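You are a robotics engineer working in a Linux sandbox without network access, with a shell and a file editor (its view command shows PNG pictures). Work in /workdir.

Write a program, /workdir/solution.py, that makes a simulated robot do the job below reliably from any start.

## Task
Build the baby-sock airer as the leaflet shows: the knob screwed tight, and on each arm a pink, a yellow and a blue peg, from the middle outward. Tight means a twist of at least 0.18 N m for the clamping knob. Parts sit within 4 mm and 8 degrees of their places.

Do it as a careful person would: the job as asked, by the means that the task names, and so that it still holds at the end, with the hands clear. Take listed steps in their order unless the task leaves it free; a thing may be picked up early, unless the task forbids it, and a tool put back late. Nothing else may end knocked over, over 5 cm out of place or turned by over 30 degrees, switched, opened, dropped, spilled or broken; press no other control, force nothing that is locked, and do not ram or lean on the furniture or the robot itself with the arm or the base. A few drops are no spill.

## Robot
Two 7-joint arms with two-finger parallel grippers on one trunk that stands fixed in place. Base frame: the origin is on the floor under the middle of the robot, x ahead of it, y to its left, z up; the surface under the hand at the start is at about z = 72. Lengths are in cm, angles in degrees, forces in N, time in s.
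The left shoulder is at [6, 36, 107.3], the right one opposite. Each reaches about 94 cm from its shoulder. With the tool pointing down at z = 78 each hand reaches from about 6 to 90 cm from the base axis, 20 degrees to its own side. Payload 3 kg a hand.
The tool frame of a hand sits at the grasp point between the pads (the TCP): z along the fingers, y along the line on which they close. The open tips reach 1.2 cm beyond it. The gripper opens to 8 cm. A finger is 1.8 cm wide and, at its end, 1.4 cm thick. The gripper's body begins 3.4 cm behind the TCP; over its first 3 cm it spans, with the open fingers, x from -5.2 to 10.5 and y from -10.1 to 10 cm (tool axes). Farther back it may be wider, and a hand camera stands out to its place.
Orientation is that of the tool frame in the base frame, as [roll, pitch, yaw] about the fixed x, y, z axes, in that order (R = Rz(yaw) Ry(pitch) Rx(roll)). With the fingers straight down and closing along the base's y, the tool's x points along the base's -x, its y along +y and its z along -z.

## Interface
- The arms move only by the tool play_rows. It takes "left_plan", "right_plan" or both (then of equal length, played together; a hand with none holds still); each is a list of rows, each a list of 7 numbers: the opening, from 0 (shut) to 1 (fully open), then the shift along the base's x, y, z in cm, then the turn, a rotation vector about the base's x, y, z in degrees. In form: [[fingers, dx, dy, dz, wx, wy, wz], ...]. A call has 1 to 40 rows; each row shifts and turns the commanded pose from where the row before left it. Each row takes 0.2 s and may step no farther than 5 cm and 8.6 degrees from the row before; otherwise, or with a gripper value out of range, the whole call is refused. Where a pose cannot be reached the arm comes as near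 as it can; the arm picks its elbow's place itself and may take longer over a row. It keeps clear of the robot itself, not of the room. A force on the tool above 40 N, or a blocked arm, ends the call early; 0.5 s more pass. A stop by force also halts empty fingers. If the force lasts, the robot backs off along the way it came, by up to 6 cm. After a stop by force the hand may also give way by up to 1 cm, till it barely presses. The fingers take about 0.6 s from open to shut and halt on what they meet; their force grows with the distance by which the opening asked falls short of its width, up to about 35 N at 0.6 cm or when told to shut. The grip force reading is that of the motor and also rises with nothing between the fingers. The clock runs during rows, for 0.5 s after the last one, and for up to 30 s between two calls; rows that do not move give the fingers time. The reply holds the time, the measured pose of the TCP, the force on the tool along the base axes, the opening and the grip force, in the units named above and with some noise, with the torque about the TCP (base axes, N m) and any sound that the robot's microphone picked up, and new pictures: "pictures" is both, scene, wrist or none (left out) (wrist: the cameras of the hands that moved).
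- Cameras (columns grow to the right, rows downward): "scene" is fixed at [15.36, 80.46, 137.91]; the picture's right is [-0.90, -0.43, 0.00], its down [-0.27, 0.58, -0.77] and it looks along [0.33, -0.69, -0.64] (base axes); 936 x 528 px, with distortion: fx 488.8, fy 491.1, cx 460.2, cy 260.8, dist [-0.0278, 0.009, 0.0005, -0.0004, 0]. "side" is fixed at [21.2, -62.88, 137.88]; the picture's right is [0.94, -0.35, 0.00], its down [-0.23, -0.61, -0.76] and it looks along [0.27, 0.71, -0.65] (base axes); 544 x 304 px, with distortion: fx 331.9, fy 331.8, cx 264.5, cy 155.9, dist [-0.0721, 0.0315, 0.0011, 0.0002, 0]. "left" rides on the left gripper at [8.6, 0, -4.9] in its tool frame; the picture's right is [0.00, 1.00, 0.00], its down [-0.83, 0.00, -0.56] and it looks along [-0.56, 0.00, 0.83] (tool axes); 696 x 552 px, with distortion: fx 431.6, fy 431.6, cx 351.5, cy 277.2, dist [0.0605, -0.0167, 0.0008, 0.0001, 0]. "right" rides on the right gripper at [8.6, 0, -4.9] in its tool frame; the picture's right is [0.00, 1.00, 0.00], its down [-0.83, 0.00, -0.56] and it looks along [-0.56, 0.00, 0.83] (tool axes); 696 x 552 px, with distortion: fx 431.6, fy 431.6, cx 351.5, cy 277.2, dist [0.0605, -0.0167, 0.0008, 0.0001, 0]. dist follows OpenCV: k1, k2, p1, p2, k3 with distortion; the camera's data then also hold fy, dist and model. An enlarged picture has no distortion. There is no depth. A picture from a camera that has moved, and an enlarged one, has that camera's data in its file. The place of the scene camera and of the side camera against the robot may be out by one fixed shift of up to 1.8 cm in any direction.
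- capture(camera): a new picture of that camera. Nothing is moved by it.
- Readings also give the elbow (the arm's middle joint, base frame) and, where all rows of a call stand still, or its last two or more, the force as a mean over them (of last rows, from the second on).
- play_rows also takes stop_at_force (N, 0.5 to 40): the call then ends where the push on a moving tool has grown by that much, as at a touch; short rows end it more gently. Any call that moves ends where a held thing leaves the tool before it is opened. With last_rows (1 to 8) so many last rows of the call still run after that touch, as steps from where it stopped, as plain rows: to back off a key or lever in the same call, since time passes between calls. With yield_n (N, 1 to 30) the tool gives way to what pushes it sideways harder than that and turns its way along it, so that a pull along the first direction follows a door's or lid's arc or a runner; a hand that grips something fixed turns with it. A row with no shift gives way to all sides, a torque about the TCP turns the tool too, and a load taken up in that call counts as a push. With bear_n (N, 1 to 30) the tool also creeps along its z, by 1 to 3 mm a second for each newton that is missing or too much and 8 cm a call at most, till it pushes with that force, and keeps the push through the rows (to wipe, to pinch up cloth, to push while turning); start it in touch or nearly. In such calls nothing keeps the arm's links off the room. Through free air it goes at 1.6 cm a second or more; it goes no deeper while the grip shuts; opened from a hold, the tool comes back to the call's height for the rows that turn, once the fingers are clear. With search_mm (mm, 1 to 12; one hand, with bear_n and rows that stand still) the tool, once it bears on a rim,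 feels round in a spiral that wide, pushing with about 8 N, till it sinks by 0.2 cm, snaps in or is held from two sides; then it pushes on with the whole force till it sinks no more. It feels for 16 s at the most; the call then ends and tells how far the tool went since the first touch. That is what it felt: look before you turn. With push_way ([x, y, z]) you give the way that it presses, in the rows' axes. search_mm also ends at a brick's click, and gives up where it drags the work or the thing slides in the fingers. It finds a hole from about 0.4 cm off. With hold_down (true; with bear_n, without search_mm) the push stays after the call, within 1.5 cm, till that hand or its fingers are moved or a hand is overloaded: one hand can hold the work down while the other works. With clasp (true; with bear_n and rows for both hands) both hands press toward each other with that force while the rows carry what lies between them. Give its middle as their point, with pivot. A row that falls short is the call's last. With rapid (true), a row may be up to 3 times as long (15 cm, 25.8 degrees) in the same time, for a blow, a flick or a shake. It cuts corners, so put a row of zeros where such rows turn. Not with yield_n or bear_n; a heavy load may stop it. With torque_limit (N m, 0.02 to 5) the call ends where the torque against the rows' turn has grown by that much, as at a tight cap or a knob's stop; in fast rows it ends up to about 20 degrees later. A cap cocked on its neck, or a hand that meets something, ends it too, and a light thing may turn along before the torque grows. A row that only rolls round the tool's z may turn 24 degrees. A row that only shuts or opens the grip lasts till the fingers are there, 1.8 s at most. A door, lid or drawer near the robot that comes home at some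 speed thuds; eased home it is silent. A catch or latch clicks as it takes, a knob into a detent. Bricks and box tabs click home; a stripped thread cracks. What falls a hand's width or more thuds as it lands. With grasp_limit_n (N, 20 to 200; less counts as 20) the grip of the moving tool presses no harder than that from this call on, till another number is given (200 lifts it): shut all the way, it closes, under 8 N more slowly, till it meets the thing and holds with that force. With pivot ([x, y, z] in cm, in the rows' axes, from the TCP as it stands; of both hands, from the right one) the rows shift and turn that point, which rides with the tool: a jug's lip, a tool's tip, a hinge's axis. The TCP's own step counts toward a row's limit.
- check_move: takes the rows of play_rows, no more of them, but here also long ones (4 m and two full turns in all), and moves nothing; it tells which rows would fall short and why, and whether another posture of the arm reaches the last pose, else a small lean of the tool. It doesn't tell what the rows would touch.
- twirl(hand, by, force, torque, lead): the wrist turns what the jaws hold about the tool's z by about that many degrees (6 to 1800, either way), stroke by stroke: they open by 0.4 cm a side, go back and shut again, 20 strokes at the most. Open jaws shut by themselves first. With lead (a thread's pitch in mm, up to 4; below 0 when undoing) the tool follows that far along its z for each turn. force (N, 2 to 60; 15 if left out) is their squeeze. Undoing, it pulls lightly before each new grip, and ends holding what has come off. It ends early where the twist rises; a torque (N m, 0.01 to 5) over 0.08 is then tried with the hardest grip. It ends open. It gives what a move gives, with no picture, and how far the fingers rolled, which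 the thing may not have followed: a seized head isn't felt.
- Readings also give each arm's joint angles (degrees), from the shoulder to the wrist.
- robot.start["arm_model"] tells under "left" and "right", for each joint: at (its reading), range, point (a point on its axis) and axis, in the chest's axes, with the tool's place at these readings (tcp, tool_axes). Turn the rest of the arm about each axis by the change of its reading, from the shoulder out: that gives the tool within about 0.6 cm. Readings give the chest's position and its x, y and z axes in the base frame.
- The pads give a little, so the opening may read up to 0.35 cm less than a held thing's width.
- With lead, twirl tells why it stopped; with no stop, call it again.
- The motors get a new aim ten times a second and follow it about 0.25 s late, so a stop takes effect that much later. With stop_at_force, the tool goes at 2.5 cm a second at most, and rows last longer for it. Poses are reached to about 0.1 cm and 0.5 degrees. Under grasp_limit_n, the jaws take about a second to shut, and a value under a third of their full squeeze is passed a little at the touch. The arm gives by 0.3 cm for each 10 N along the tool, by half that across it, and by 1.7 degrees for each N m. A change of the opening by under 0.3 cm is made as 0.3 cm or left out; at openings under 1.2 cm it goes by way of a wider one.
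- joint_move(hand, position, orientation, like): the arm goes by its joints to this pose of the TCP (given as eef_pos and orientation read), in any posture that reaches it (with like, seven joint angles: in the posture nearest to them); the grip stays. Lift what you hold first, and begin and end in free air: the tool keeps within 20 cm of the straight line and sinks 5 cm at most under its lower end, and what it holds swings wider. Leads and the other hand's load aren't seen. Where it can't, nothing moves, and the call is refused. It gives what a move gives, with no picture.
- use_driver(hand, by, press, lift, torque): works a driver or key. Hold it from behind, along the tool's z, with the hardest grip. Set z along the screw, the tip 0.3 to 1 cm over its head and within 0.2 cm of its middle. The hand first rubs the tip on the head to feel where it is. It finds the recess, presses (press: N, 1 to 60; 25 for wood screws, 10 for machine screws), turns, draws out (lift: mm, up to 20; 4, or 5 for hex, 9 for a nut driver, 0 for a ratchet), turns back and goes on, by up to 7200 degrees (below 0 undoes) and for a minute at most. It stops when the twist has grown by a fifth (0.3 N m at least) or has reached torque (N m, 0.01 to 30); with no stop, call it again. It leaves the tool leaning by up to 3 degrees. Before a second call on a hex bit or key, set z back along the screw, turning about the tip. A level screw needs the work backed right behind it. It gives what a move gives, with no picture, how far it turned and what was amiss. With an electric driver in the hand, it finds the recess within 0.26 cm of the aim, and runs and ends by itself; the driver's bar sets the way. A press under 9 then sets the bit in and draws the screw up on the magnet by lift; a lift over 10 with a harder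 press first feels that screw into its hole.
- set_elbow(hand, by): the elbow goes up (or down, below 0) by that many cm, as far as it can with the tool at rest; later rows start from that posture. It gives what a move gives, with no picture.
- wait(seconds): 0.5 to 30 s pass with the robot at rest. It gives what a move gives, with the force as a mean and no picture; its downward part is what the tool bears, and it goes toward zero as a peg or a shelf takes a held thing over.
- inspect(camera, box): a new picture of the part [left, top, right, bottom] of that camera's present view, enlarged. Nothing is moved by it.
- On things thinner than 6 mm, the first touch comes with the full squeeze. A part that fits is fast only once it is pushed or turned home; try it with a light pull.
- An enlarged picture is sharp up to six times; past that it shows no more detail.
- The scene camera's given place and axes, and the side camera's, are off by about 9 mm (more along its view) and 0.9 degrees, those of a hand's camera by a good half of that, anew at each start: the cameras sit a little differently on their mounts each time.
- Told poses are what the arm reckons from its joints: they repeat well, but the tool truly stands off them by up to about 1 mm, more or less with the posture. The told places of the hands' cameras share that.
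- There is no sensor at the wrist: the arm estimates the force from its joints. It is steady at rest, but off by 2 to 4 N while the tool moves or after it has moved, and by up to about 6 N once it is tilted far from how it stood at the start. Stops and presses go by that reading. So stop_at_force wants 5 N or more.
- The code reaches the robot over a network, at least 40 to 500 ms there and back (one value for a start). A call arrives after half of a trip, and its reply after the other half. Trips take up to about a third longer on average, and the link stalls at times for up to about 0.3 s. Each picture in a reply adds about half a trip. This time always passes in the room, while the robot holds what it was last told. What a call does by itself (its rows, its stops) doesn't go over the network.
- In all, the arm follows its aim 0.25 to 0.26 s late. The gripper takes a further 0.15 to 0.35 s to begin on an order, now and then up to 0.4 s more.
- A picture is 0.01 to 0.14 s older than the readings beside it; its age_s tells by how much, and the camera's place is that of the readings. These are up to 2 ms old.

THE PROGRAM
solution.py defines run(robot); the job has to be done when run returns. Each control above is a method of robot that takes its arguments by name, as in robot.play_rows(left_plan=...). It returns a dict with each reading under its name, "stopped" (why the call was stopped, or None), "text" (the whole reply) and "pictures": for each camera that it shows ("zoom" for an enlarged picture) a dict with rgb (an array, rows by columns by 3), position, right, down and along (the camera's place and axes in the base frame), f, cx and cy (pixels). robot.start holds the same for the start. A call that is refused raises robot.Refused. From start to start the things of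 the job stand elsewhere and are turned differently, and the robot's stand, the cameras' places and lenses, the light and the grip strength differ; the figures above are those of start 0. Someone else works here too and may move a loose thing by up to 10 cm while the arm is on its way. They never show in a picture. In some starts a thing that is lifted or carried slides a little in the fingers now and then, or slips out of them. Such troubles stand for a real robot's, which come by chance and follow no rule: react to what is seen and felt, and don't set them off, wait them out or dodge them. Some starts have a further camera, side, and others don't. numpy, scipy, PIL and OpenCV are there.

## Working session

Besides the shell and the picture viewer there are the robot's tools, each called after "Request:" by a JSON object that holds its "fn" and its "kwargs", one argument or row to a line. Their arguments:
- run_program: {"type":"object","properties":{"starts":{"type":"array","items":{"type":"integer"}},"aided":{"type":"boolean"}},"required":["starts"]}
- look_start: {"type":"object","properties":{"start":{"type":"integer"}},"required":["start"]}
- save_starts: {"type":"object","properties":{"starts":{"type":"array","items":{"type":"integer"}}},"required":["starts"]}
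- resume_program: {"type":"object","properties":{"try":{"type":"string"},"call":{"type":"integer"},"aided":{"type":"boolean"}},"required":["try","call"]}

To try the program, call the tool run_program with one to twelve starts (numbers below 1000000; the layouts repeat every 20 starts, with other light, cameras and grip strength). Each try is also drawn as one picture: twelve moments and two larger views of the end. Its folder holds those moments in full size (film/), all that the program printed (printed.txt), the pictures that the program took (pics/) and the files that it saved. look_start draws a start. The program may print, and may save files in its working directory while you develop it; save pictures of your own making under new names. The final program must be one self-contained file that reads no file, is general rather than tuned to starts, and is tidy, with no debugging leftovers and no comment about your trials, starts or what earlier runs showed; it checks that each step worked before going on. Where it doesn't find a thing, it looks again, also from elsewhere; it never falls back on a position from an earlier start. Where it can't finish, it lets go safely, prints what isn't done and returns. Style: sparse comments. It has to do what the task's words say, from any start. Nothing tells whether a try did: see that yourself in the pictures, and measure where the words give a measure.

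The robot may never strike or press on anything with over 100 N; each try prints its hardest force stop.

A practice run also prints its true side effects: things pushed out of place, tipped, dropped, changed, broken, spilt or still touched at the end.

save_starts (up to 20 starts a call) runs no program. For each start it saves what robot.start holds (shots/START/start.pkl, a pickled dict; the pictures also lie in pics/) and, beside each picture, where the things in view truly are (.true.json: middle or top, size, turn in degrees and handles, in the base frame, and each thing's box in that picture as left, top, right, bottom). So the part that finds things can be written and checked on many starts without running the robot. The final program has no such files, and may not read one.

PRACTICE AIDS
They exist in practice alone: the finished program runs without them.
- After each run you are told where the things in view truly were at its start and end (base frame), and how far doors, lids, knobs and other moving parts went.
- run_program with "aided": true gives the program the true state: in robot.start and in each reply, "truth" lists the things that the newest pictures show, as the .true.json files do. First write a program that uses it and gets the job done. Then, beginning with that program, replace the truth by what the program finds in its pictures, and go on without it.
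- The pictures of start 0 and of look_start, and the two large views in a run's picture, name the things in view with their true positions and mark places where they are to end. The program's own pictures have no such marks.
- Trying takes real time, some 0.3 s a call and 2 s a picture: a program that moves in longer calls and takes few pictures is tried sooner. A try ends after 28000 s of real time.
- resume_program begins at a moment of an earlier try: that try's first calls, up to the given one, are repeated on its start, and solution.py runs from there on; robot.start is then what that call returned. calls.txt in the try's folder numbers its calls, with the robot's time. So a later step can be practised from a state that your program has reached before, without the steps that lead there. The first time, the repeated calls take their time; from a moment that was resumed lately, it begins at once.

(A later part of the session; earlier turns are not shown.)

```bash
cd /workdir && sed -n 421,850p src/80_build.py
```

```text
            option.hand.rise(6)
            option.part.lose()
            raise Setback(f"the fingers missed the {option.part.name}")

    def take(self, option):
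        self.busy, hand, part = option.hand, option.hand, option.part
        part.tried.append(part.pose @ option.grasp)
        self.make_way(hand, option.joint.goal())
        self.reach_for(option)
        if self.table.straddles_rim(part):
            self.work_loose(option)
        else:
            self.close_on(option)
        draw = 7.5 if part.hangs else 3.0 if part.shape is MAST else 2.4
        hand.follow([shift(z=z) @ hand.aim for z in (0.3, *np.arange(1.0, draw + 1, 1.3))])
        self.check_hold(hand)
        dev_drop(self, option)  #DEV

    def work_loose(self, option):
        """Hold a wedged part up a little, until the tray's own weight has drawn the tray off it."""
        hand, low = option.hand, option.hand.aim
        up = rows_between(low, shift(z=1) @ low, pace=0.25)
        hand.follow(up)
        empty = hand.load(1)
        hand.follow(rows_between(hand.aim, low, pace=0.25))
        self.close_on(option)
        hand.follow(up)
        load = laden = hand.load(1)
        for _ in range(40):
            self.check_hold(hand)
            log("NOTE wedged", empty, load)  #DEV
            if load < max(empty + 0.9, laden - 1.5):
                return
            load = hand.load(30)
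        hand.follow(rows_between(hand.aim, low, pace=0.25))
        self.let_go(hand, None)
        hand.rise(6)
        raise Impasse(f"the {option.part.name} is stuck on the tray")

    def check_grasp(self, hand, view):
        """Measure how the held part sits in the fingers; it may have slid between the pads."""
        part, axes = hand.holds, hand.pose[:3, :3]
        swung = [nudge(part.pose, np.r_[0, 0, 0, angle * axes[:, 1]], apply(hand.pose, 0.5 * EZ))
                 for angle in range(-30, 31, 3)]
        slid = square(1.5, 0.15)[:, [0, 2, 1]] @ axes.T
        sigma = (0.2, 0.2, 0.2, 3, 3, 12) if part.shape is PEG else (0.12, 0.12, 0.15, 1.5, 1.5, 1.5)
        held = self.table.refit([view], part, sigma, slid, swung, part.site)
        if held.share > part.kind.match:
            part.pose = held.pose
        return held.share > part.kind.match

    def check_support(self, views, joint):
        support, seat = joint.support, joint.seat[:3, 3]
        swung = [nudge(support.pose, np.r_[0, 0, 0, 0, 0, angle], apply(support.pose, seat)) for angle in (-3, 3)]
        base = self.table.refit(views, support, (0.2, 0.2, 0.12, 1, 1, 1.5), square(1, 0.2, (0, -0.2, 0.2)), swung, seat)
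        if base.share > support.kind.match:
            support.pose = base.pose
        return base.share > support.kind.match

    def sight(self, hand, joint, wanted):
        """Measure the held part, and its joint from so many sides; returns whether the joint was there."""
        part, views, held = hand.holds, [], False
        for pose in self.vantages(hand, joint)[:3]:
            self.go(hand, shift(z=1.5) @ pose, [pose])
            target = apply(joint.goal(joint.marks[0]), joint.tip)
            view = hand.look(np.vstack([apply(part.pose, part.shape.corners), target + square(2.5, 2.5)]))
            held |= self.check_grasp(hand, view)
            view.fingers.append((part.shape, part.pose))
            if self.check_support([*views, view], joint):
                views.append(view)
            if held and len(views) >= wanted:
                break
        return bool(views)

    def aim_at(self, hand, joint, height):
        """The pose to ask of the tool for the part to be this high over its seat."""
        return nudge(hand.aim, gap(hand.pose, joint.goal(height) @ inv(hand.holds.local)))

    def tip_error(self, hand, joint):
        return apply(inv(joint.goal()) @ hand.holds.pose, joint.tip) - joint.tip

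    def lower(self, hand, joint, end, force=5):
        """Lower the part along the joint's axis, slowly where it enters something."""
        height = self.tip_error(hand, joint)[2]
        poses = []
        while height > end:
            slow = [mark + 0.25 for mark in (*joint.marks, 0) if height > mark - 0.25]
            height = max(end, height - 0.5, min(height - 0.15, max(slow, default=height)))
            poses.append(self.aim_at(hand, joint, height))
        hand.follow(poses or [hand.aim], stop_at_force=force)
        self.check_hold(hand)
        log("  lower", self.tip_error(hand, joint), hand.force)  #DEV
        return self.tip_error(hand, joint)[2]

    def vantages(self, hand, joint):
        """Poses near the joint from which the camera sees it past the held part, the best first."""
        part, support, table = hand.holds, joint.support, self.table
        over = joint.goal(joint.marks[0] + joint.sight) @ inv(part.local)
        side = unit(over[:3, 1] * (1, 1, 0))
        near = norm((support.shape.points - joint.seat[:3, 3])[:, :2], axis=1) < 3.5
        view, ranked = View(hand.robot.start["pictures"][hand.name]), []
        for x, y, z in itertools.product((0, 3, 6.3, 9), (0, 4.5, -4.5), (0, 3)):
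            offset = x * np.cross(side, EZ) + y * side + z * EZ
            pose = shift(*offset) @ over
            if not offset.any() or (self.is_free(hand, [pose], 0.7) and not self.intrusion(pose)):
                view.pose = pose @ CAMERA @ hand.mount
                screens = [(part.shape, pose @ part.local), *hand.fingers(pose),
                           *table.screens(view, support.shape, support.pose, [part, support])]
                seen = near[Trace(view, support.shape, inv(view.pose) @ support.pose, screens).index].sum()
                ranked.append((norm(offset) - min(seen, 70) / 3, pose))
        poses, apart = [pose for _, pose in sorted(ranked, key=lambda entry: entry[0])], []
        for pose in itertools.compress(poses, np.isfinite(hand.arm.inverse(poses)[1])):
            if all(norm(gap(pose, other)[:2]) > 4 for other in apart):
                apart.append(pose)
        return apart or [over]

    def line_up(self, hand, joint):
        for height in (0.55, 0.42, 0.3):
            error = self.tip_error(hand, joint)
            way = rows_between(hand.aim, self.aim_at(hand, joint, error[2]), pace=3) if norm(error[:2]) > 1 else []
            goal = self.aim_at(hand, joint, joint.marks[0] + height)
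            hand.follow(way + rows_between(way[-1] if way else hand.aim, goal, pace=1.5))
            self.check_hold(hand)
            log("  line up", self.tip_error(hand, joint))  #DEV
            if norm(self.tip_error(hand, joint)[:2]) < 0.07:
                break

    def tenon_enters(self, hand, joint):
        """Dip an arm's tenon into its mortise; where it catches, the arm swivels in the fingers instead."""
        self.lower(hand, joint, joint.marks[0] - 0.8, force=7)
        self.check_grasp(hand, hand.look(apply(hand.holds.pose, ARM.corners)))
        log("  tenon", self.tip_error(hand, joint))  #DEV
        return self.tip_error(hand, joint)[2] < joint.marks[0] - 0.4

    def sink(self, hand, joint):
        """Lower the held part until it is seated, or until its support guides it the rest of the way."""
        shape, force = hand.holds.shape, 5
        rest = THREAD if shape is KNOB else joint.short
        for twist in (0, 3, -3, 0):
            height = self.lower(hand, joint, rest + (0.05 if shape is PEG else -0.15), force)
            if height < rest + 0.25:
                break
            if shape is PEG and height < PEG_NECK + 0.4:
                log("JIGGLE", twist)  #DEV
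                hand.jiggle(twist)
            elif force == 5:
                force = 7
            else:
                return height < rest + 0.45
        # A peg that still stands on its neck drops in once it is let go, or else is taken again.
        return True

    def insert(self, hand, joint):
        part = hand.holds
        for attempt, bias in enumerate((0, 0, 0.15, -0.2)):
            if not self.sight(hand, joint, 2 if attempt or part.shape is ARM else 1):
                self.find_airer()
                continue
            # The held part's distance from the camera is what is least sure.
            part.local = shift(x=bias) @ part.local
            self.line_up(hand, joint)
            if (part.shape is not ARM or self.tenon_enters(hand, joint)) and self.sink(hand, joint):
                return
            log("NOTE caught", part.name)  #DEV
            lift = joint.marks[0] + joint.sight - self.tip_error(hand, joint)[2]
            hand.follow(rows_between(hand.aim, shift(*joint.goal()[:3, 2] * lift) @ hand.aim, pace=1.0))
            self.check_hold(hand)
        raise Setback(f"the {part.name} does not go in")

    def let_go(self, hand, support):
        part, hand.holds = hand.holds, None
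        part.attach(support)
        hand.grip(part.width + 0.95)
        return part

    def set_down(self, hand, place):
        """Lay the held part down at this pose, or else on what is under it."""
        goal = place @ inv(hand.holds.local)
        with contextlib.suppress(Setback):
            self.go(hand, shift(z=8) @ goal)
        if hand.holds:
            low = shift(z=goal[2, 3] - hand.aim[2, 3]) @ hand.aim
            hand.follow(rows_between(hand.aim, low, pace=0.5), stop_at_force=6)
            self.let_go(hand, None).lose()
            hand.rise(6)

    def standoff(self, hand, part, joint):
        """How high the part stands over its seat in a new picture (inf: it is not there)."""
        part.local = joint.seat
        view = hand.look(np.vstack([apply(part.pose, part.shape.corners), joint.goal()[:3, 3] + square(3, 3)]))
        if part.shape is PEG:
            self.check_support([view], joint)
            result = self.table.refit_peg(view, part)
        else:
            sagging = [part.pose @ turn(y=a) for a in (2, 4, 6, -2) if part.shape is ARM]
            offsets = square(0.6, 0.2, np.arange(0, joint.marks[0], 0.2))
            result = self.table.refit([view], part, (0.15, 0.15, 0.1, 3, 3, 3), offsets, sagging, np.zeros(3))
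        offset = gap(np.eye(4), inv(joint.goal()) @ result.pose)
        log("  seated", offset, round(result.share, 2))  #DEV
        if result.share < 0.55:
            return np.inf
        part.pose = result.pose
        return offset[2]

    def release(self, hand, joint):
        part = self.let_go(hand, joint.support)
        hand.rise(7 if part.shape in (DISH, MAST, HUB) else 4)
        height = self.standoff(hand, part, joint)
        if np.isinf(height):
            part.lose()
        if height > 0.35:
            part.attach(None)
            raise Setback(f"the {part.name} is not in its place")

    def twirl(self, hand, way, most):
        """Turn the knob until something stops it; returns how far, and why."""
        rolled, why = 0.0, ""
        for _ in range(8):
            limit = {"torque": TIGHT} if way > 0 else {}
            reply = hand.call("twirl", hand=hand.name, by=way * float(np.clip(most - rolled, 90, 1300)),
                              force=30, lead=way * PITCH, **limit)
            hand.aim, hand.opening = hand.pose, hand.width
            rolled, why = rolled + abs(reply.get("fingers rolled", 0)), reply["stopped"] or ""
            if "torque asked" in why or rolled > most - 30:
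                break
        return rolled, why

    def screw(self, hand, joint):
        """Turn the knob down its stud until it clamps the arms; undo it if it binds early."""
        part = self.let_go(hand, joint.support)
        (point, _, depth, _), axis = part.kind.sites[0], joint.goal(THREAD)
        upright = axis @ shift(*point) @ turn(z=yaw_of(inv(axis) @ hand.pose @ DOWN)) @ DOWN @ shift(z=-depth)
        hand.follow(rows_between(hand.aim, upright) + [upright])
        full = 3600 * THREAD / PITCH
        rolled, why = self.twirl(hand, 1, 2 * full)
        home = self.standoff(hand, part, joint) < 0.3 or abs(rolled - full) < 300
        if not home:
            self.twirl(hand, -1, min(rolled, full) + 180)
            hand.grip(part.width + 0.95)
        hand.rise(6)
        self.back_off(hand)
        if not home:
            part.lose()
            raise Setback("the knob does not take the thread")
        if "torque asked" not in why:
            raise Impasse("the knob is screwed down but does not tighten")

    # -- fallen parts

    def pickups(self, part):
        """Ways to pinch a fallen part, the easiest first, each with the grasp once the pads have squared it."""
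        poses, grips = [], []
        for pinch, width in part.kind.pinches():
            pose = part.pose @ pinch
            slope = np.degrees(np.arcsin(np.clip(pose[2, 1], -1, 1)))
            skew = slope - np.clip(slope, -15, 15)
            pose = nudge(pose, np.r_[0, 0, 0, skew * unit(np.cross(EZ, pose[:3, 1]))], apply(pose, 0.5 * EZ))
            if abs(slope) < 55 and tilt_of(pose @ DOWN) < 50:
                poses.append(pose)
                grips.append((pinch, width, 1 + abs(skew) / 20))
        found, stay = [], Joint(part, [np.eye(4)], [0])
        for hand in self.hands if poses else ():
            for cost, pose, (pinch, width, spare) in zip(self.effort(hand, np.array(poses))[0], poses, grips):
                cost += 5 * spare + 3 * part.tries(pose)
                found.append((Option(cost, hand, part, inv(part.pose) @ pose, width, stay, None, spare=spare), pinch))
        for pick, pinch in sorted(found, key=lambda entry: entry[0].cost):
            hand, pose = pick.hand, part.pose @ pick.grasp
            if (np.isfinite(pick.cost) and self.room_for(hand, pose, pick.width + pick.spare, touching=[part]) > 0.12
                    and self.headroom(hand, pose, [part]) > 0.6):
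                yield pick, pinch

    def meeting(self, pick, pinch, joints):
        """How the other hand can take over a pinched part; the option's part stands where the hands meet."""
        giver, taker, found = pick.hand, pick.hand.other, []
        places = [(joint, seat) for joint in joints for seat in joint.seats]
        spots = np.array([shift(44, 0, self.table.height + 34) @ turn(z=yaw) @ turn(y=pitch)
                          for yaw in (0, 25, -25) for pitch in (0, -30)])
        for grasp, width, cost in pick.part.kind.grasps((0, 20, -20, 35, -35)):
            if not -0.8 < grasp[:3, 2] @ pinch[:3, 2] < 0.5 or not hands_clear(inv(pinch) @ grasp, pick.width, width):
                continue
            up, left = -unit(grasp[:3, 2] + pinch[:3, 2]), unit(grasp[:3, 2] - pinch[:3, 2]) * giver.side
            level = np.eye(4)
            level[:3, :3] = np.cross(left, up), left, up
            poses = spots @ level @ shift(*-grasp[:3, 3])
            awkward = sum(hand.arm.inverse(poses @ tool @ shift(z=-back))[1]
                          for hand, tool in ((giver, pinch), (taker, grasp)) for back in (0, STAND_BACK))
            puts = self.effort(taker, np.array([joint.support.pose @ seat @ grasp for joint, seat in places]))[0]
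            offered = Part(pick.part.kind, poses[awkward.argmin()])
            found += [Option(total, taker, offered, grasp, width, *place)
                      for total, place in zip(cost + puts + awkward.min(), places) if np.isfinite(total)]
        return self.with_room(sorted(found, key=lambda option: option.cost), 1.1)

    def relay(self, parts, joints):
        """A way to pinch one of the parts from which the other hand can take it on."""
        ways = (way for part in parts for way in self.pickups(part))
        return next((way for way in ways if self.meeting(*way, joints)), None)

    def hand_over(self, pick, pinch, joints):
        """Pick up a part that lies the wrong way, and pass it to the other hand."""
        part, giver, taker = pick.part, pick.hand, pick.hand.other
        dev_table(self.table, part)  #DEV
        log("NOTE pinch", giver.name, pinch[:3, 3], pinch[:3, 2], round(tilt_of(part.pose @ pick.grasp @ DOWN)))  #DEV
        self.take(pick)
        part.local, part.site = inv(pinch), pinch[:3, 3]
        seen = self.check_grasp(giver, giver.look(apply(part.pose, part.shape.corners)))
        option = seen and self.meeting(pick, inv(part.local), joints)
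        if not option:
            raise Setback(f"the {part.name} sits badly in the fingers")
        log("NOTE meet", round(option.cost, 1), option.grasp[:3, 3], option.grasp[:3, 2])  #DEV
        self.go(giver, option.part.pose @ inv(part.local))
        goal, taker.opening = part.pose @ option.grasp, option.width + 1.3
        ready, near = goal @ shift(z=-STAND_BACK), goal @ shift(z=-4)
        taker.follow(self.way_to(taker, ready) + rows_between(ready, near, pace=2))
        if norm(gap(taker.pose, near)) < 2:
            taker.follow(rows_between(taker.aim, goal, pace=0.5), stop_at_force=8)
        log("NOTE taker miss", gap(taker.pose, goal))  #DEV
        if norm(gap(taker.pose, goal)[:3]) < 0.35 and self.seize(option._replace(part=part)):
            self.busy, giver.holds, part.home = taker, None, part.origin
            giver.grip(pick.width + 1.3)
        empty = self.busy.other
        empty.follow(rows_between(empty.aim, empty.aim @ shift(z=-STAND_BACK), pace=1.5))
        self.park(empty)
        if empty is taker:
            raise Setback(f"the {part.name} could not be passed from hand to hand")
        return option._replace(part=part)

    # -- the job

    def fetch(self, parts, joints):
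        """Get one of the parts into a hand that can fit it; returns the option taken."""
        relay = self.relay([part for part in parts if tilt_of(part.pose) > 45], joints)
        option = not relay and (self.choose(parts, joints) or self.choose(parts, joints, margin=0.6))
        if option:
            self.take(option)
            return option
        relay = relay or self.relay(parts, joints)
        if not relay:
            dev_table(self.table, parts[0])  #DEV
            raise Impasse(f"no hand can take the {parts[0].name} to its place")
        return self.hand_over(*relay, joints)

    def mount(self, name, joints):
        """Put one part of this name into one of the joints."""
        log("=====", name)  #DEV
        parts = [part for part in self.table.named(name) if not part.seated]
        niches = [joint.goal(height) for joint in joints for height in (0, *joint.marks)]
        trouble = f"the {name} cannot be brought to its place"
        for _ in range(9):
            try:
                for part in parts:
                    if part.lost:
                        self.find(part, niches)
                begun = [([part], [joint]) for part in parts for joint in joints if joint.has(part)]
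                option = self.fetch(*(begun[0] if begun else (parts, joints)))
                hand, part, joint = option.hand, option.part, option.joint
                joint.seat, joint.short = option.seat, option.short
                self.insert(hand, joint)
                (self.screw if part.shape is KNOB else self.release)(hand, joint)
                part.seated, joint.part = True, part
                return
            except Setback as why:
                log("SETBACK", why)  #DEV
                trouble = why
                if self.busy.holds:
                    self.set_down(self.busy, self.busy.holds.home)
        raise Impasse(trouble)

    def fill(self, name, *joints):
        while not all(joint.part for joint in joints):
            self.mount(name, [joint for joint in joints if not joint.part])
        return [joint.part for joint in joints]

    def build(self):
        self.survey()
        foot = self.table.named("foot")[0]
        self.fill("dish", Joint(foot, turned(shift(z=FOOT_TOP), 8), [SOCKET_TOP - FOOT_TOP], sight=9))
        foot.seated = True
        socket = Joint(foot, turned(shift(z=SOCKET_FLOOR), 4), [SOCKET_TOP - SOCKET_FLOOR])
        mast, = self.fill("mast", socket)
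        spigot = Joint(mast, turned(shift(z=COLLAR_TOP), 4), [STUD_TOP - COLLAR_TOP, SPIGOT_TOP - COLLAR_TOP], sight=3)
        hub, = self.fill("hub", spigot)
        mortises = [Joint(hub, [seat @ shift(x=MORTISE)], [2.0], (0, 0, -2), sight=1.5)
                    for seat in turned(shift(z=HUB_TOP), 4)]
        arms = self.fill("arm", *mortises)
        clamp = COLLAR_TOP + HUB_TOP + ARM_TOP
        self.fill("knob", Joint(mast, turned(shift(z=clamp), 6), [STUD_TOP - clamp, THREAD], sight=3))
        # The knob draws the parts flat onto their seats, and may turn the foot a little.
        for joint in (socket, spigot, *mortises):
            joint.part.local = joint.seat @ turn(z=yaw_of(inv(joint.seat) @ joint.part.local))
        self.find_airer()
        slots = {colour: [Joint(arm, turned(shift(x, 0, ARM_TOP), 2), [PEG_TIP, PEG_NECK], (0, 0, -PEG_TIP))
                          for arm in arms] for colour, x in SLOTS.items()}
        for _ in range(3):
            for colour, joints in slots.items():
                self.fill(f"{colour} peg", *joints)
            if self.look_over(sum(slots.values(), [])):
                return
        raise Impasse("not all pegs stay in their slots")

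    def withdraw(self):
        for hand in (self.busy, self.busy.other):
            with contextlib.suppress(Setback):
                if hand.holds:
                    self.set_down(hand, hand.holds.home)
                self.park(hand)

    def undone(self):
        left = {name: count - sum(part.seated for part in self.table.named(name)) for name, count in NEEDED.items()}
        return ", ".join(f"{count} x {name}" for name, count in left.items() if count and name != "foot")


def run(robot):
    builder = Builder(robot)
    try:
        builder.build()
    except (Setback, Impasse) as why:
        print(f"Not finished: {why}. Still to be fitted: {builder.undone()}.")
        log("NOTE Not finished:", why)  #DEV
    finally:
        builder.withdraw()
    dev_end(builder)  #DEV
```

```bash
cd /workdir && sed -n 1,400p runs/034_start23/log.txt | cut -c1-220 | grep -v "detect slot" | sed -n 40,230p
```

```text
[9 27] part arm [ 51.54 -17.93  74.36] 0.7 0.1
[9 27] part arm [ 51.62 -23.96  74.36] 0.7 0.2
[9 27] part arm [ 51.47 -11.92  74.37] 0.7 0.2
[9 27] part arm [ 51.69 -29.97  74.37] 0.8 0.2
[9 27] part mast [37.76 31.49 80.66] -0.1 0.2
[9 27] part pink peg [ 34.57 -31.27  76.38] 90.7 0.0
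[9 27] part yellow peg [ 34.52 -27.27  76.38] 90.7 0.0
[9 27] part blue peg [ 34.47 -23.28  76.38] 90.7 0.0
[9 27] part pink peg [ 34.42 -19.28  76.38] 90.7 0.0
[9 27] part yellow peg [ 34.37 -15.28  76.38] 90.7 0.0
[9 27] part blue peg [ 34.32 -11.28  76.38] 90.7 0.0
[9 27] part pink peg [ 40.17 -31.21  76.38] 90.7 0.0
[9 27] part yellow peg [ 40.12 -27.21  76.38] 90.7 0.0
[9 27] part blue peg [ 40.07 -23.21  76.38] 90.7 0.0
[9 27] part pink peg [ 40.02 -19.21  76.38] 90.7 0.0
[9 27] part yellow peg [ 39.97 -15.21  76.38] 90.7 0.0
[9 27] part blue peg [ 39.92 -11.21  76.38] 90.7 0.0
[9 27] ===== dish
[9 27] choose dish left 0.18 lean 0 0 yaw 150 site [0.   0.   1.72] spare 1.3 short 0
[10 41]     . play_ r 8 [ 40.   -49.97 107.86] F [ 1.  -0.5 -0.9] w 7.04 q [ -5 -34 -16 149 -10  64 -14]  
[11 43]     . play_ l 7 [51.42 43.99 81.13] F [-1.7 -0.6 -0.3] w 6.7 q [ 13  18 -20 144  18  21 -53]  
[12 43]   fit 12 dish share 0.98 of 381 moved [-0.09  0.03  0.06 -0.14  0.22  0.  ] at [51.3  44.06 73.39]
[13 47]     . play_ l 15 [51.4  44.   74.27] F [ 0.1 -0.2 -1.8] w 6.7 q [  7  29 -12 140  28  12 -61]  
[13 47]   grasp miss [-0.09  0.06 -0.05 -0.01  0.23 -0.09]
[14 49]     . play_ l 1 [51.4  44.01 74.26] F [ 0.2  0.  -1.1] w 5.47 q [  7  29 -12 140  28  12 -61]  
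[15 50]     . play_ l 3 [51.38 43.98 76.54] F [-1.2 -0.1 -1.9] w 5.47 q [ 10  26 -15 142  25  15 -59]  
[16 53]     . play_ l 12 [49.94  1.85 90.28] F [ 1.1 -0.5 -2.1] w 5.44 q [ 42  15  -4 126   2  39 -56]  
[17 53]   fit 17 dish share 0.89 of 148 moved [ 0.01 -0.02  0.01 -0.02 -0.1   0.  ] at [49.95  1.93 89.41]
[17 53]   fit 17 foot share 0.96 of 104 moved [-0.03 -0.08  0.07  0.32 -0.05 -0.37] at [50.17  8.26 74.28]
[18 57]     . play_ l 11 [50.21  8.21 78.88] F [-0.3  0.2 -1. ] w 5.44 q [ 36  26  -4 132   4  22 -63]  
[18 57]   line up [-0.03  0.07  3.55]
[19 58]     . play_ l 1 [50.14  8.2  78.75] F [ 0.  -0.8 -1.3] w 5.44 q [ 36  26  -4 132   4  22 -63]  
[19 58]   line up [-0.05  0.01  3.42]
[20 61]     . play_ l 13 [50.15  8.08 75.38] F [-0.6  0.4  0.1] w 5.44 q [ 37  32  -4 130   7  18 -66] stopped in row 13 (left hand): the force on the tool changed by as much as  
[20 61]   lower [ 0.09 -0.05  0.05] [-0.6  0.4  0.1]
[21 62]     . play_ l 1 [50.15  8.08 75.38] F [-0.6  0.4  0.1] w 6.43 q [ 37  32  -4 130   7  18 -66]  
[22 64]     . play_ l 4 [50.17  8.15 82.37] F [-0.9  0.1 -1.9] w 6.43 q [ 37  21  -5 133   4  26 -64]  
[23 64]   fit 23 dish share 0.93 of 336 moved [-0.01 -0.11  0.05 -0.29  0.08  0.  ] at [50.16  8.15 74.51]
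[23 64]   seated [ 0.1  -0.06  0.05 -0.2  -0.23 -0.  ] 0.93
[23 64] ===== mast
[23 64] choose mast left 1.57 lean 12 12 yaw 90 site [ 0.   -0.06 14.04] spare 1.3 short 0
[24 67]     . play_ l 8 [37.78 31.39 93.32] F [-0.6 -0.1 -0.7] w 2.72 q [ 28 -26 -17 166 -28  45 -57]  
[25 67]   fit 25 mast share 0.70 of 282 moved [-0.02  0.22  0.19 -0.03  0.35  0.97] at [37.74 31.71 80.84]
[26 71]     . play_ l 15 [37.8  31.65 86.65] F [-1.7 -0.9 -1.3] w 2.72 q [ 26 -11 -18 167 -33  30 -51]  
[26 71]   grasp miss [-0.05 -0.01 -0.11 -0.25  0.21 -0.2 ]
[27 72]     . play_ l 1 [37.8  31.65 86.63] F [-1.6 -0.9 -1.4] w 1.36 q [ 26 -11 -18 167 -33  30 -51]  
[28 74]     . play_ l 4 [37.78 31.71 90.21] F [-1.2  0.2 -2. ] w 1.46 q [ 26 -20 -17 167 -30  38 -54]  
[29 76]     . play_ l 8 [45.55 16.93 91.98] F [-1.8 -1.1 -1.7] w 0.0 q [ 38  -2  -9 145 -18  42 -58] stopped in row 4 (left hand): the held thing left the tool; the commanded p 
[29 76] DROP mast [45.56 17.   86.19]
[29 76] SETBACK the mast left the fingers
[29 76] find mast [45.56 17.   86.19]
[30 78]     . play_ l 5 [ 42.75  12.29 104.54] F [-2.1 -0.2 -2.4] w 7.96 q [ 43 -13   0 138 -31  66 -61]  
[31 78]   suspect 0.83 [50.38 16.28 80.58] 0 48
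[31 78]   suspect 0.83 [50.38 16.58 80.58] 0 72
[31 78]   suspect 0.79 [44.38 24.08 73.42] 88 10
[31 78]   suspect 0.78 [42.88 24.08 73.42] 88 -168
[31 78]   suspect 0.77 [48.15 24.38 75.36] 88 10
[32 95]     . play_ l 7 [50.36 20.18 98.55] F [-0.5 -0.5  0. ] w 7.96 q [ 35  -7 -15 140  -3  47 -68]  
[34 99]     . play_ l 12 [54.23 16.32 98.5 ] F [-0.8 -0.3 -0.9] w 7.96 q [  37    2  -15  130    0   48 -158]  
[35 99]   cand 0.34 1097 [47.62 24.98 72.53] 89 0.99
[35 99]   cand 0.34 1193 [44.23 24.28 72.35] 87 0.99
[35 99]   fit 31 identify mast share 0.35 of 1127 moved [0. 0. 0. 0. 0. 0.] at [44.4  24.44 72.42]
[35 99]   fit 33 identify mast share 0.35 of 1127 moved [0. 0. 0. 0. 0. 0.] at [44.4  24.44 72.42]
[35 99]   fit 35 identify mast share 0.35 of 1127 moved [0. 0. 0. 0. 0. 0.] at [44.4  24.44 72.42]
[35 99]   cand 0.35 1127 [44.4  24.44 72.42] 88 0.99
[35 99]   cand 0.26 1183 [52.55 25.7  72.22] 90 0.96
[36 105]     . play_ l 4 [46.71 24.11 91.37] F [ 0.3 -1.  -0.6] w 7.96 q [  33   -5  -17  151   -3   34 -162]  
[38 108]     . play_ l 12 [42.88 27.94 91.39] F [ 0.  -0.7  0.2] w 7.96 q [ 25 -13 -13 160  -5  33 -74]  
[39 108]   fit 31 identify mast share 0.31 of 1165 moved [0. 0. 0. 0. 0. 0.] at [42.87 23.86 74.79]
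[39 108]   fit 37 identify mast share 0.31 of 1165 moved [0. 0. 0. 0. 0. 0.] at [42.87 23.86 74.79]
[39 108]   fit 39 identify mast share 0.31 of 1165 moved [0. 0. 0. 0. 0. 0.] at [42.87 23.86 74.79]
[39 108]   cand 0.31 1165 [42.87 23.86 74.79] 93 0.88
[40 112]     . play_ l 7 [ 42.86  28.3  104.45] F [-2.1 -1.5 -2.2] w 7.96 q [ 22 -30   1 155 -35  56 -77]  
[41 112]   suspect 0.79 [40.98 41.85 80.58] 0 0
[42 131]     . play_ l 10 [39.01 45.24 98.52] F [-1.1  1.4  0. ] w 7.96 q [  6 -32 -23 162 -16  49 -64]  
[44 134]     . play_ l 12 [44.21 43.81 98.55] F [-1.6 -0.8 -1. ] w 7.96 q [  28  -26  -40  153  -22   50 -145]  
[45 134]   fit 41 identify mast share 0.29 of 645 moved [0. 0. 0. 0. 0. 0.] at [39.75 43.51 74.35]
[45 134]   fit 43 identify mast share 0.29 of 645 moved [0. 0. 0. 0. 0. 0.] at [39.75 43.51 74.35]
[45 134]   fit 45 identify mast share 0.29 of 645 moved [0. 0. 0. 0. 0. 0.] at [39.75 43.51 74.35]
[45 134]   cand 0.29 645 [39.75 43.51 74.35] 2 0.65
[46 139]     . play_ r 12 [ 45.88   1.7  104.91] F [ 1.1 -2.3  0.4] w 7.99 q [ 28  14  20 102  -9  84 -10]  
[47 139]   suspect 0.99 [41.06 -8.77 75.41] 88 5
[47 139]   suspect 0.99 [39.86 -8.77 75.41] 88 -178
[47 139]   suspect 0.9 [43.86 -8.79 73.42] 88 -173
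[47 139]   suspect 0.84 [42.66 -8.79 73.42] 88 -173
[47 139]   suspect 0.81 [35.76  9.21 73.42] 88 -92
[48 160]     . play_ r 16 [44.95 -8.85 93.36] F [1.7 1.8 1.2] w 7.99 q [  19    0   16  141    0   39 -145]  
[50 164]     . play_ r 12 [ 41.05 -12.74  93.4 ] F [1.5 0.4 0.6] w 7.99 q [ 16  -9  18 151   5  37 -60]  
[51 164]   fit 47 identify mast share 0.50 of 505 moved [0. 0. 0. 0. 0. 0.] at [39.19 -9.35 72.79]
[51 164]   fit 49 identify mast share 0.50 of 505 moved [0. 0. 0. 0. 0. 0.] at [39.19 -9.35 72.79]
[51 164]   fit 51 identify mast share 0.50 of 505 moved [0. 0. 0. 0. 0. 0.] at [39.19 -9.35 72.79]
[51 164]   cand 0.5 505 [39.19 -9.35 72.79] 85 1.0
[51 164]   cand 0.37 692 [52.31 -8.37 71.61] 90 0.6
[51 164]   cand 0.37 886 [44.23 -8.94 74.89] 100 0.79
[51 164]   cand 0.3 778 [43.9  -9.03 74.52] 58 0.84
[52 172]     . play_ l 19 [ 40.06  53.86 107.88] F [ 0.6 -1.1 -1.4] w 7.96 q [ -8 -31 -18 146 -10  64 -19]  
[53 174]     . play_ r 5 [37.52  5.74 91.36] F [ 1.2 -0.6  0.2] w 7.99 q [ 25  11  27 132  -8  39 -62]  
[55 178]     . play_ r 12 [32.49  7.23 91.4 ] F [ 2.2  0.  -1.3] w 7.99 q [ 36   8  22 136  -5  37  32]  
[56 178]   fit 47 identify mast share 0.26 of 1201 moved [0. 0. 0. 0. 0. 0.] at [35.77 10.78 73.8 ]
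[56 178]   fit 54 identify mast share 0.26 of 1201 moved [0. 0. 0. 0. 0. 0.] at [35.77 10.78 73.8 ]
[56 178]   fit 56 identify mast share 0.26 of 1201 moved [0. 0. 0. 0. 0. 0.] at [35.77 10.78 73.8 ]
[56 178]   cand 0.26 1201 [35.77 10.78 73.8 ] 91 0.0
[56 178]   cand 0.25 1132 [35.74  9.23 73.9 ] 90 0.0
[56 178]   cand 0.25 1179 [35.83 11.32 73.67] 92 0.0
[56 178]   cand 0.24 1156 [35.63  8.99 73.26] 85 0.0
[57 186]     . play_ r 22 [ 40.01 -50.09 107.82] F [ 0.4  2.9 -0.4] w 7.99 q [  0 -35 -20 149 -12  64 -12]  
[58 190]     . play_ l 15 [ 36.    16.27 104.92] F [-1.3  1.2 -1.5] w 7.96 q [ 23 -21  14 141  -4  77 -24]  
[59 190]   suspect 0.9 [35.21 12.97 75.36] 88 -92
[59 190]   suspect 0.85 [40.22 23.57 82.55] 0 84
[59 190]   suspect 0.84 [40.61 23.87 80.58] 0 12
[59 190]   suspect 0.84 [40.01 23.27 80.58] 0 72
[59 190]   suspect 0.83 [41.68 23.63 82.47] 0 84
[60 207]     . play_ l 4 [33.35 16.2  93.26] F [-1.1 -0.3  0.3] w 7.96 q [ 27 -23  11 166   7  38 -28]  
[62 211]     . play_ l 12 [38.51 14.76 93.24] F [-0.4 -0.2  0. ] w 7.96 q [  39  -14   -6  157   -2   37 -115]  
[63 211]   fit 59 identify mast share 0.32 of 1160 moved [0. 0. 0. 0. 0. 0.] at [34.93 14.2  79.18]
[63 211]   fit 61 identify mast share 0.32 of 1160 moved [0. 0. 0. 0. 0. 0.] at [34.93 14.2  79.18]
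[63 211]   fit 63 identify mast share 0.32 of 1160 moved [0. 0. 0. 0. 0. 0.] at [34.93 14.2  79.18]
[63 211]   cand 0.32 1160 [34.93 14.2  79.18] 92 0.0
[63 211]   cand 0.17 1029 [27.53 17.48 71.68] 61 0.78
[63 211]   cand 0.29 1004 [40.39 23.58 76.04] 2 0.95
[64 216]     . play_ l 5 [ 42.1   26.79 100.46] F [ 0.3 -0.8 -0.7] w 7.96 q [  25  -26  -11  155   -6   51 -101]  
[66 219]     . play_ l 12 [ 36.9   25.33 100.46] F [-1.3 -0.5  0.1] w 7.96 q [ 10 -36   9 163   7  53 -16]  
[67 219]   cand 0.33 1126 [41.01 24.08 81.81] 10 0.86
[67 219]   cand 0.28 1043 [53.42 26.59 75.41] 19 0.86
[67 219]   fit 59 identify mast share 0.37 of 1142 moved [0. 0. 0. 0. 0. 0.] at [41.12 23.86 80.96]
[67 219]   fit 65 identify mast share 0.37 of 1142 moved [0. 0. 0. 0. 0. 0.] at [41.12 23.86 80.96]
[67 219]   fit 67 identify mast share 0.37 of 1142 moved [0. 0. 0. 0. 0. 0.] at [41.12 23.86 80.96]
[67 219]   cand 0.37 1142 [41.12 23.86 80.96] 9 0.83
[67 219]   cand 0.31 1078 [40.58 23.67 79.65] 10 0.82
[68 226]     . play_ l 6 [ 58.24  16.49 104.93] F [-0.3 -1.1 -0.8] w 7.96 q [ 9 15 14 99 -6 86 -5]  
[69 226]   suspect 0.85 [41.57 23.8  73.42] 88 -168
[69 226]   suspect 0.82 [39.97 23.4  73.42] 88 -168
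[69 226]   suspect 0.82 [44.57 24.3  73.42] 88 -168
[69 226]   suspect 0.81 [40.62 22.98 75.31] 88 -164
[69 226]   suspect 0.8 [41.57 23.5  73.42] 88 -164
[70 242]     . play_ l 7 [38.31 25.59 91.34] F [-0.6  1.1  0. ] w 7.96 q [  9 -19  10 166   6  33 -17]  
[72 246]     . play_ l 12 [43.48 27.09 91.35] F [-0.9  0.5 -0.2] w 7.96 q [  20  -11   -7  158   -3   33 -105]  
[73 246]   fit 69 identify mast share 0.33 of 1152 moved [0. 0. 0. 0. 0. 0.] at [47.95 24.25 75.03]
[73 246]   fit 71 identify mast share 0.33 of 1152 moved [0. 0. 0. 0. 0. 0.] at [47.95 24.25 75.03]
[73 246]   fit 73 identify mast share 0.33 of 1152 moved [0. 0. 0. 0. 0. 0.] at [47.95 24.25 75.03]
[73 246]   cand 0.33 1152 [47.95 24.25 75.03] 90 0.52
[73 246]   cand 0.29 1073 [45.1  24.07 75.66] 91 0.57
[73 246]   cand 0.31 1055 [44.55 23.79 75.3 ] 82 0.54
[73 246]   cand 0.27 1001 [42.19 23.52 75.76] 90 0.57
[74 252]     . play_ l 5 [58.59 29.57 91.31] F [-0.5 -0.3 -0.4] w 7.96 q [  16   10   -9  131    2   39 -115]  
[76 256]     . play_ l 12 [53.29 28.16 91.34] F [-0.5  0.  -0.2] w 7.96 q [ 23   3 -14 141   1  36 -21]  
[77 256]   fit 69 identify mast share 0.34 of 1067 moved [0. 0. 0. 0. 0. 0.] at [57.12 26.42 72.38]
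[77 256]   fit 75 identify mast share 0.34 of 1067 moved [0. 0. 0. 0. 0. 0.] at [57.12 26.42 72.38]
[77 256]   fit 77 identify mast share 0.34 of 1067 moved [0. 0. 0. 0. 0. 0.] at [57.12 26.42 72.38]
[77 256]   cand 0.34 1067 [57.12 26.42 72.38] 86 0.97
[77 256]   cand 0.26 1016 [57.01 26.42 72.22] 90 0.97
[78 260]     . play_ l 8 [ 46.37  52.93 104.89] F [ 0.1 -0.7  0.1] w 7.96 q [  7  -7 -26 127  -9  79 -15]  
[79 260]   suspect 0.9 [61.72 62.27 73.42] 88 91
[79 260]   suspect 0.89 [60.88 61.56 75.19] 88 86
[79 260]   suspect 0.84 [61.72 56.27 73.42] 88 -92
[79 260]   suspect 0.83 [61.42 56.27 73.42] 88 -97
[79 260]   suspect 0.81 [61.72 60.77 73.42] 88 -97
[80 271]     . play_ l 6 [57.95 62.19 91.25] F [-1.8  0.  -0.7] w 7.96 q [  1  20 -28 120  14  44 -36]  
[82 274]     . play_ l 12 [61.77 66.03 91.32] F [-2.1  0.1  0.2] w 7.96 q [ -17   26  -12  108    7   47 -123]  
[83 274]   cand 0.3 1176 [61.92 62.41 73.18] 87 0.0
[83 274]   cand 0.22 1105 [60.85 60.08 75.35] 86 0.0
[83 274]   fit 79 identify mast share 0.30 of 1176 moved [0. 0. 0. 0. 0. 0.] at [61.94 62.41 73.14]
[83 274]   fit 81 identify mast share 0.30 of 1176 moved [0. 0. 0. 0. 0. 0.] at [61.94 62.41 73.14]
[83 274]   fit 83 identify mast share 0.30 of 1176 moved [0. 0. 0. 0. 0. 0.] at [61.94 62.41 73.14]
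[83 274]   cand 0.3 1176 [61.94 62.41 73.14] 87 0.0
[83 274]   cand 0.25 1190 [62.2  61.45 72.66] 83 0.0
[84 280]     . play_ l 12 [72.91 22.8  91.25] F [-1.1  0.8 -1.1] w 7.96 q [ 26  34 -18  95  13  53   4]  
[86 284]     . play_ l 13 [ 76.67  27.22 103.04] F [-0.1  0.4 -1.7] w 7.96 q [ 15  33  -7  78  -6  71 -79]  
[87 284]   fit 79 identify mast share 0.29 of 788 moved [0. 0. 0. 0. 0. 0.] at [76.97 22.18 72.94]
[87 284]   fit 85 identify mast share 0.29 of 788 moved [0. 0. 0. 0. 0. 0.] at [76.97 22.18 72.94]
[87 284]   fit 87 identify mast share 0.29 of 788 moved [0. 0. 0. 0. 0. 0.] at [76.97 22.18 72.94]
[87 284]   cand 0.29 788 [76.97 22.18 72.94] 76 0.64
[88 288]     . play_ r 9 [ 50.31 -16.24 104.43] F [ 1.6 -3.3  0.2] w 7.99 q [ 21   9   4 109  -3  91  -4]  
[89 288]   suspect 1.19 [ 41.08 -25.87  73.42] 88 -87
[89 288]   suspect 1.13 [ 41.38 -21.16  75.4 ] 88 -87
[89 288]   suspect 1.1 [ 41.08 -21.67  73.42] 88 91
[89 288]   suspect 1.09 [ 58.48 -21.37  73.42] 88 -87
[89 288]   suspect 1.08 [ 41.08 -27.67  73.42] 88 -92
[90 307]     . play_ r 20 [ 44.77 -25.99  91.32] F [ 0.9 -1.7 -0.9] w 7.99 q [  29   -9  -15  156   -4   33 -163]  
[92 311]     . play_ r 12 [ 40.96 -29.82  91.33] F [ 3.2  0.6 -0.5] w 7.99 q [ 16 -16  -7 164  -4  33 -78]  
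[93 311]   fit 89 identify mast share 0.45 of 393 moved [0. 0. 0. 0. 0. 0.] at [ 41.12 -21.95  71.7 ]
[93 311]   fit 91 identify mast share 0.45 of 393 moved [0. 0. 0. 0. 0. 0.] at [ 41.12 -21.95  71.7 ]
[93 311]   fit 93 identify mast share 0.45 of 393 moved [0. 0. 0. 0. 0. 0.] at [ 41.12 -21.95  71.7 ]
[93 311]   cand 0.45 393 [ 41.12 -21.95  71.7 ] 90 0.99
[93 311]   cand 0.32 484 [ 40.99 -26.17  74.41] 90 0.88
[93 311]   cand 0.25 416 [ 40.46 -22.21  74.19] 79 0.79
[93 311]   cand 0.34 767 [ 48.58 -20.31  74.67] 88 1.0
[94 317]     . play_ r 5 [ 58.37 -25.25  91.31] F [ 1.6 -0.9  0.5] w 7.99 q [ 18  11  -6 130   2  39 -80]  
[96 321]     . play_ r 12 [ 62.17 -21.49  91.36] F [ 0.1 -0.3 -1.8] w 7.99 q [   8   18    7  120   -3   42 -164]  
[97 321]   cand 0.54 537 [ 58.68 -19.25  72.27] 89 0.96
[97 321]   cand 0.51 625 [ 59.03 -24.96  72.09] 87 0.8
```

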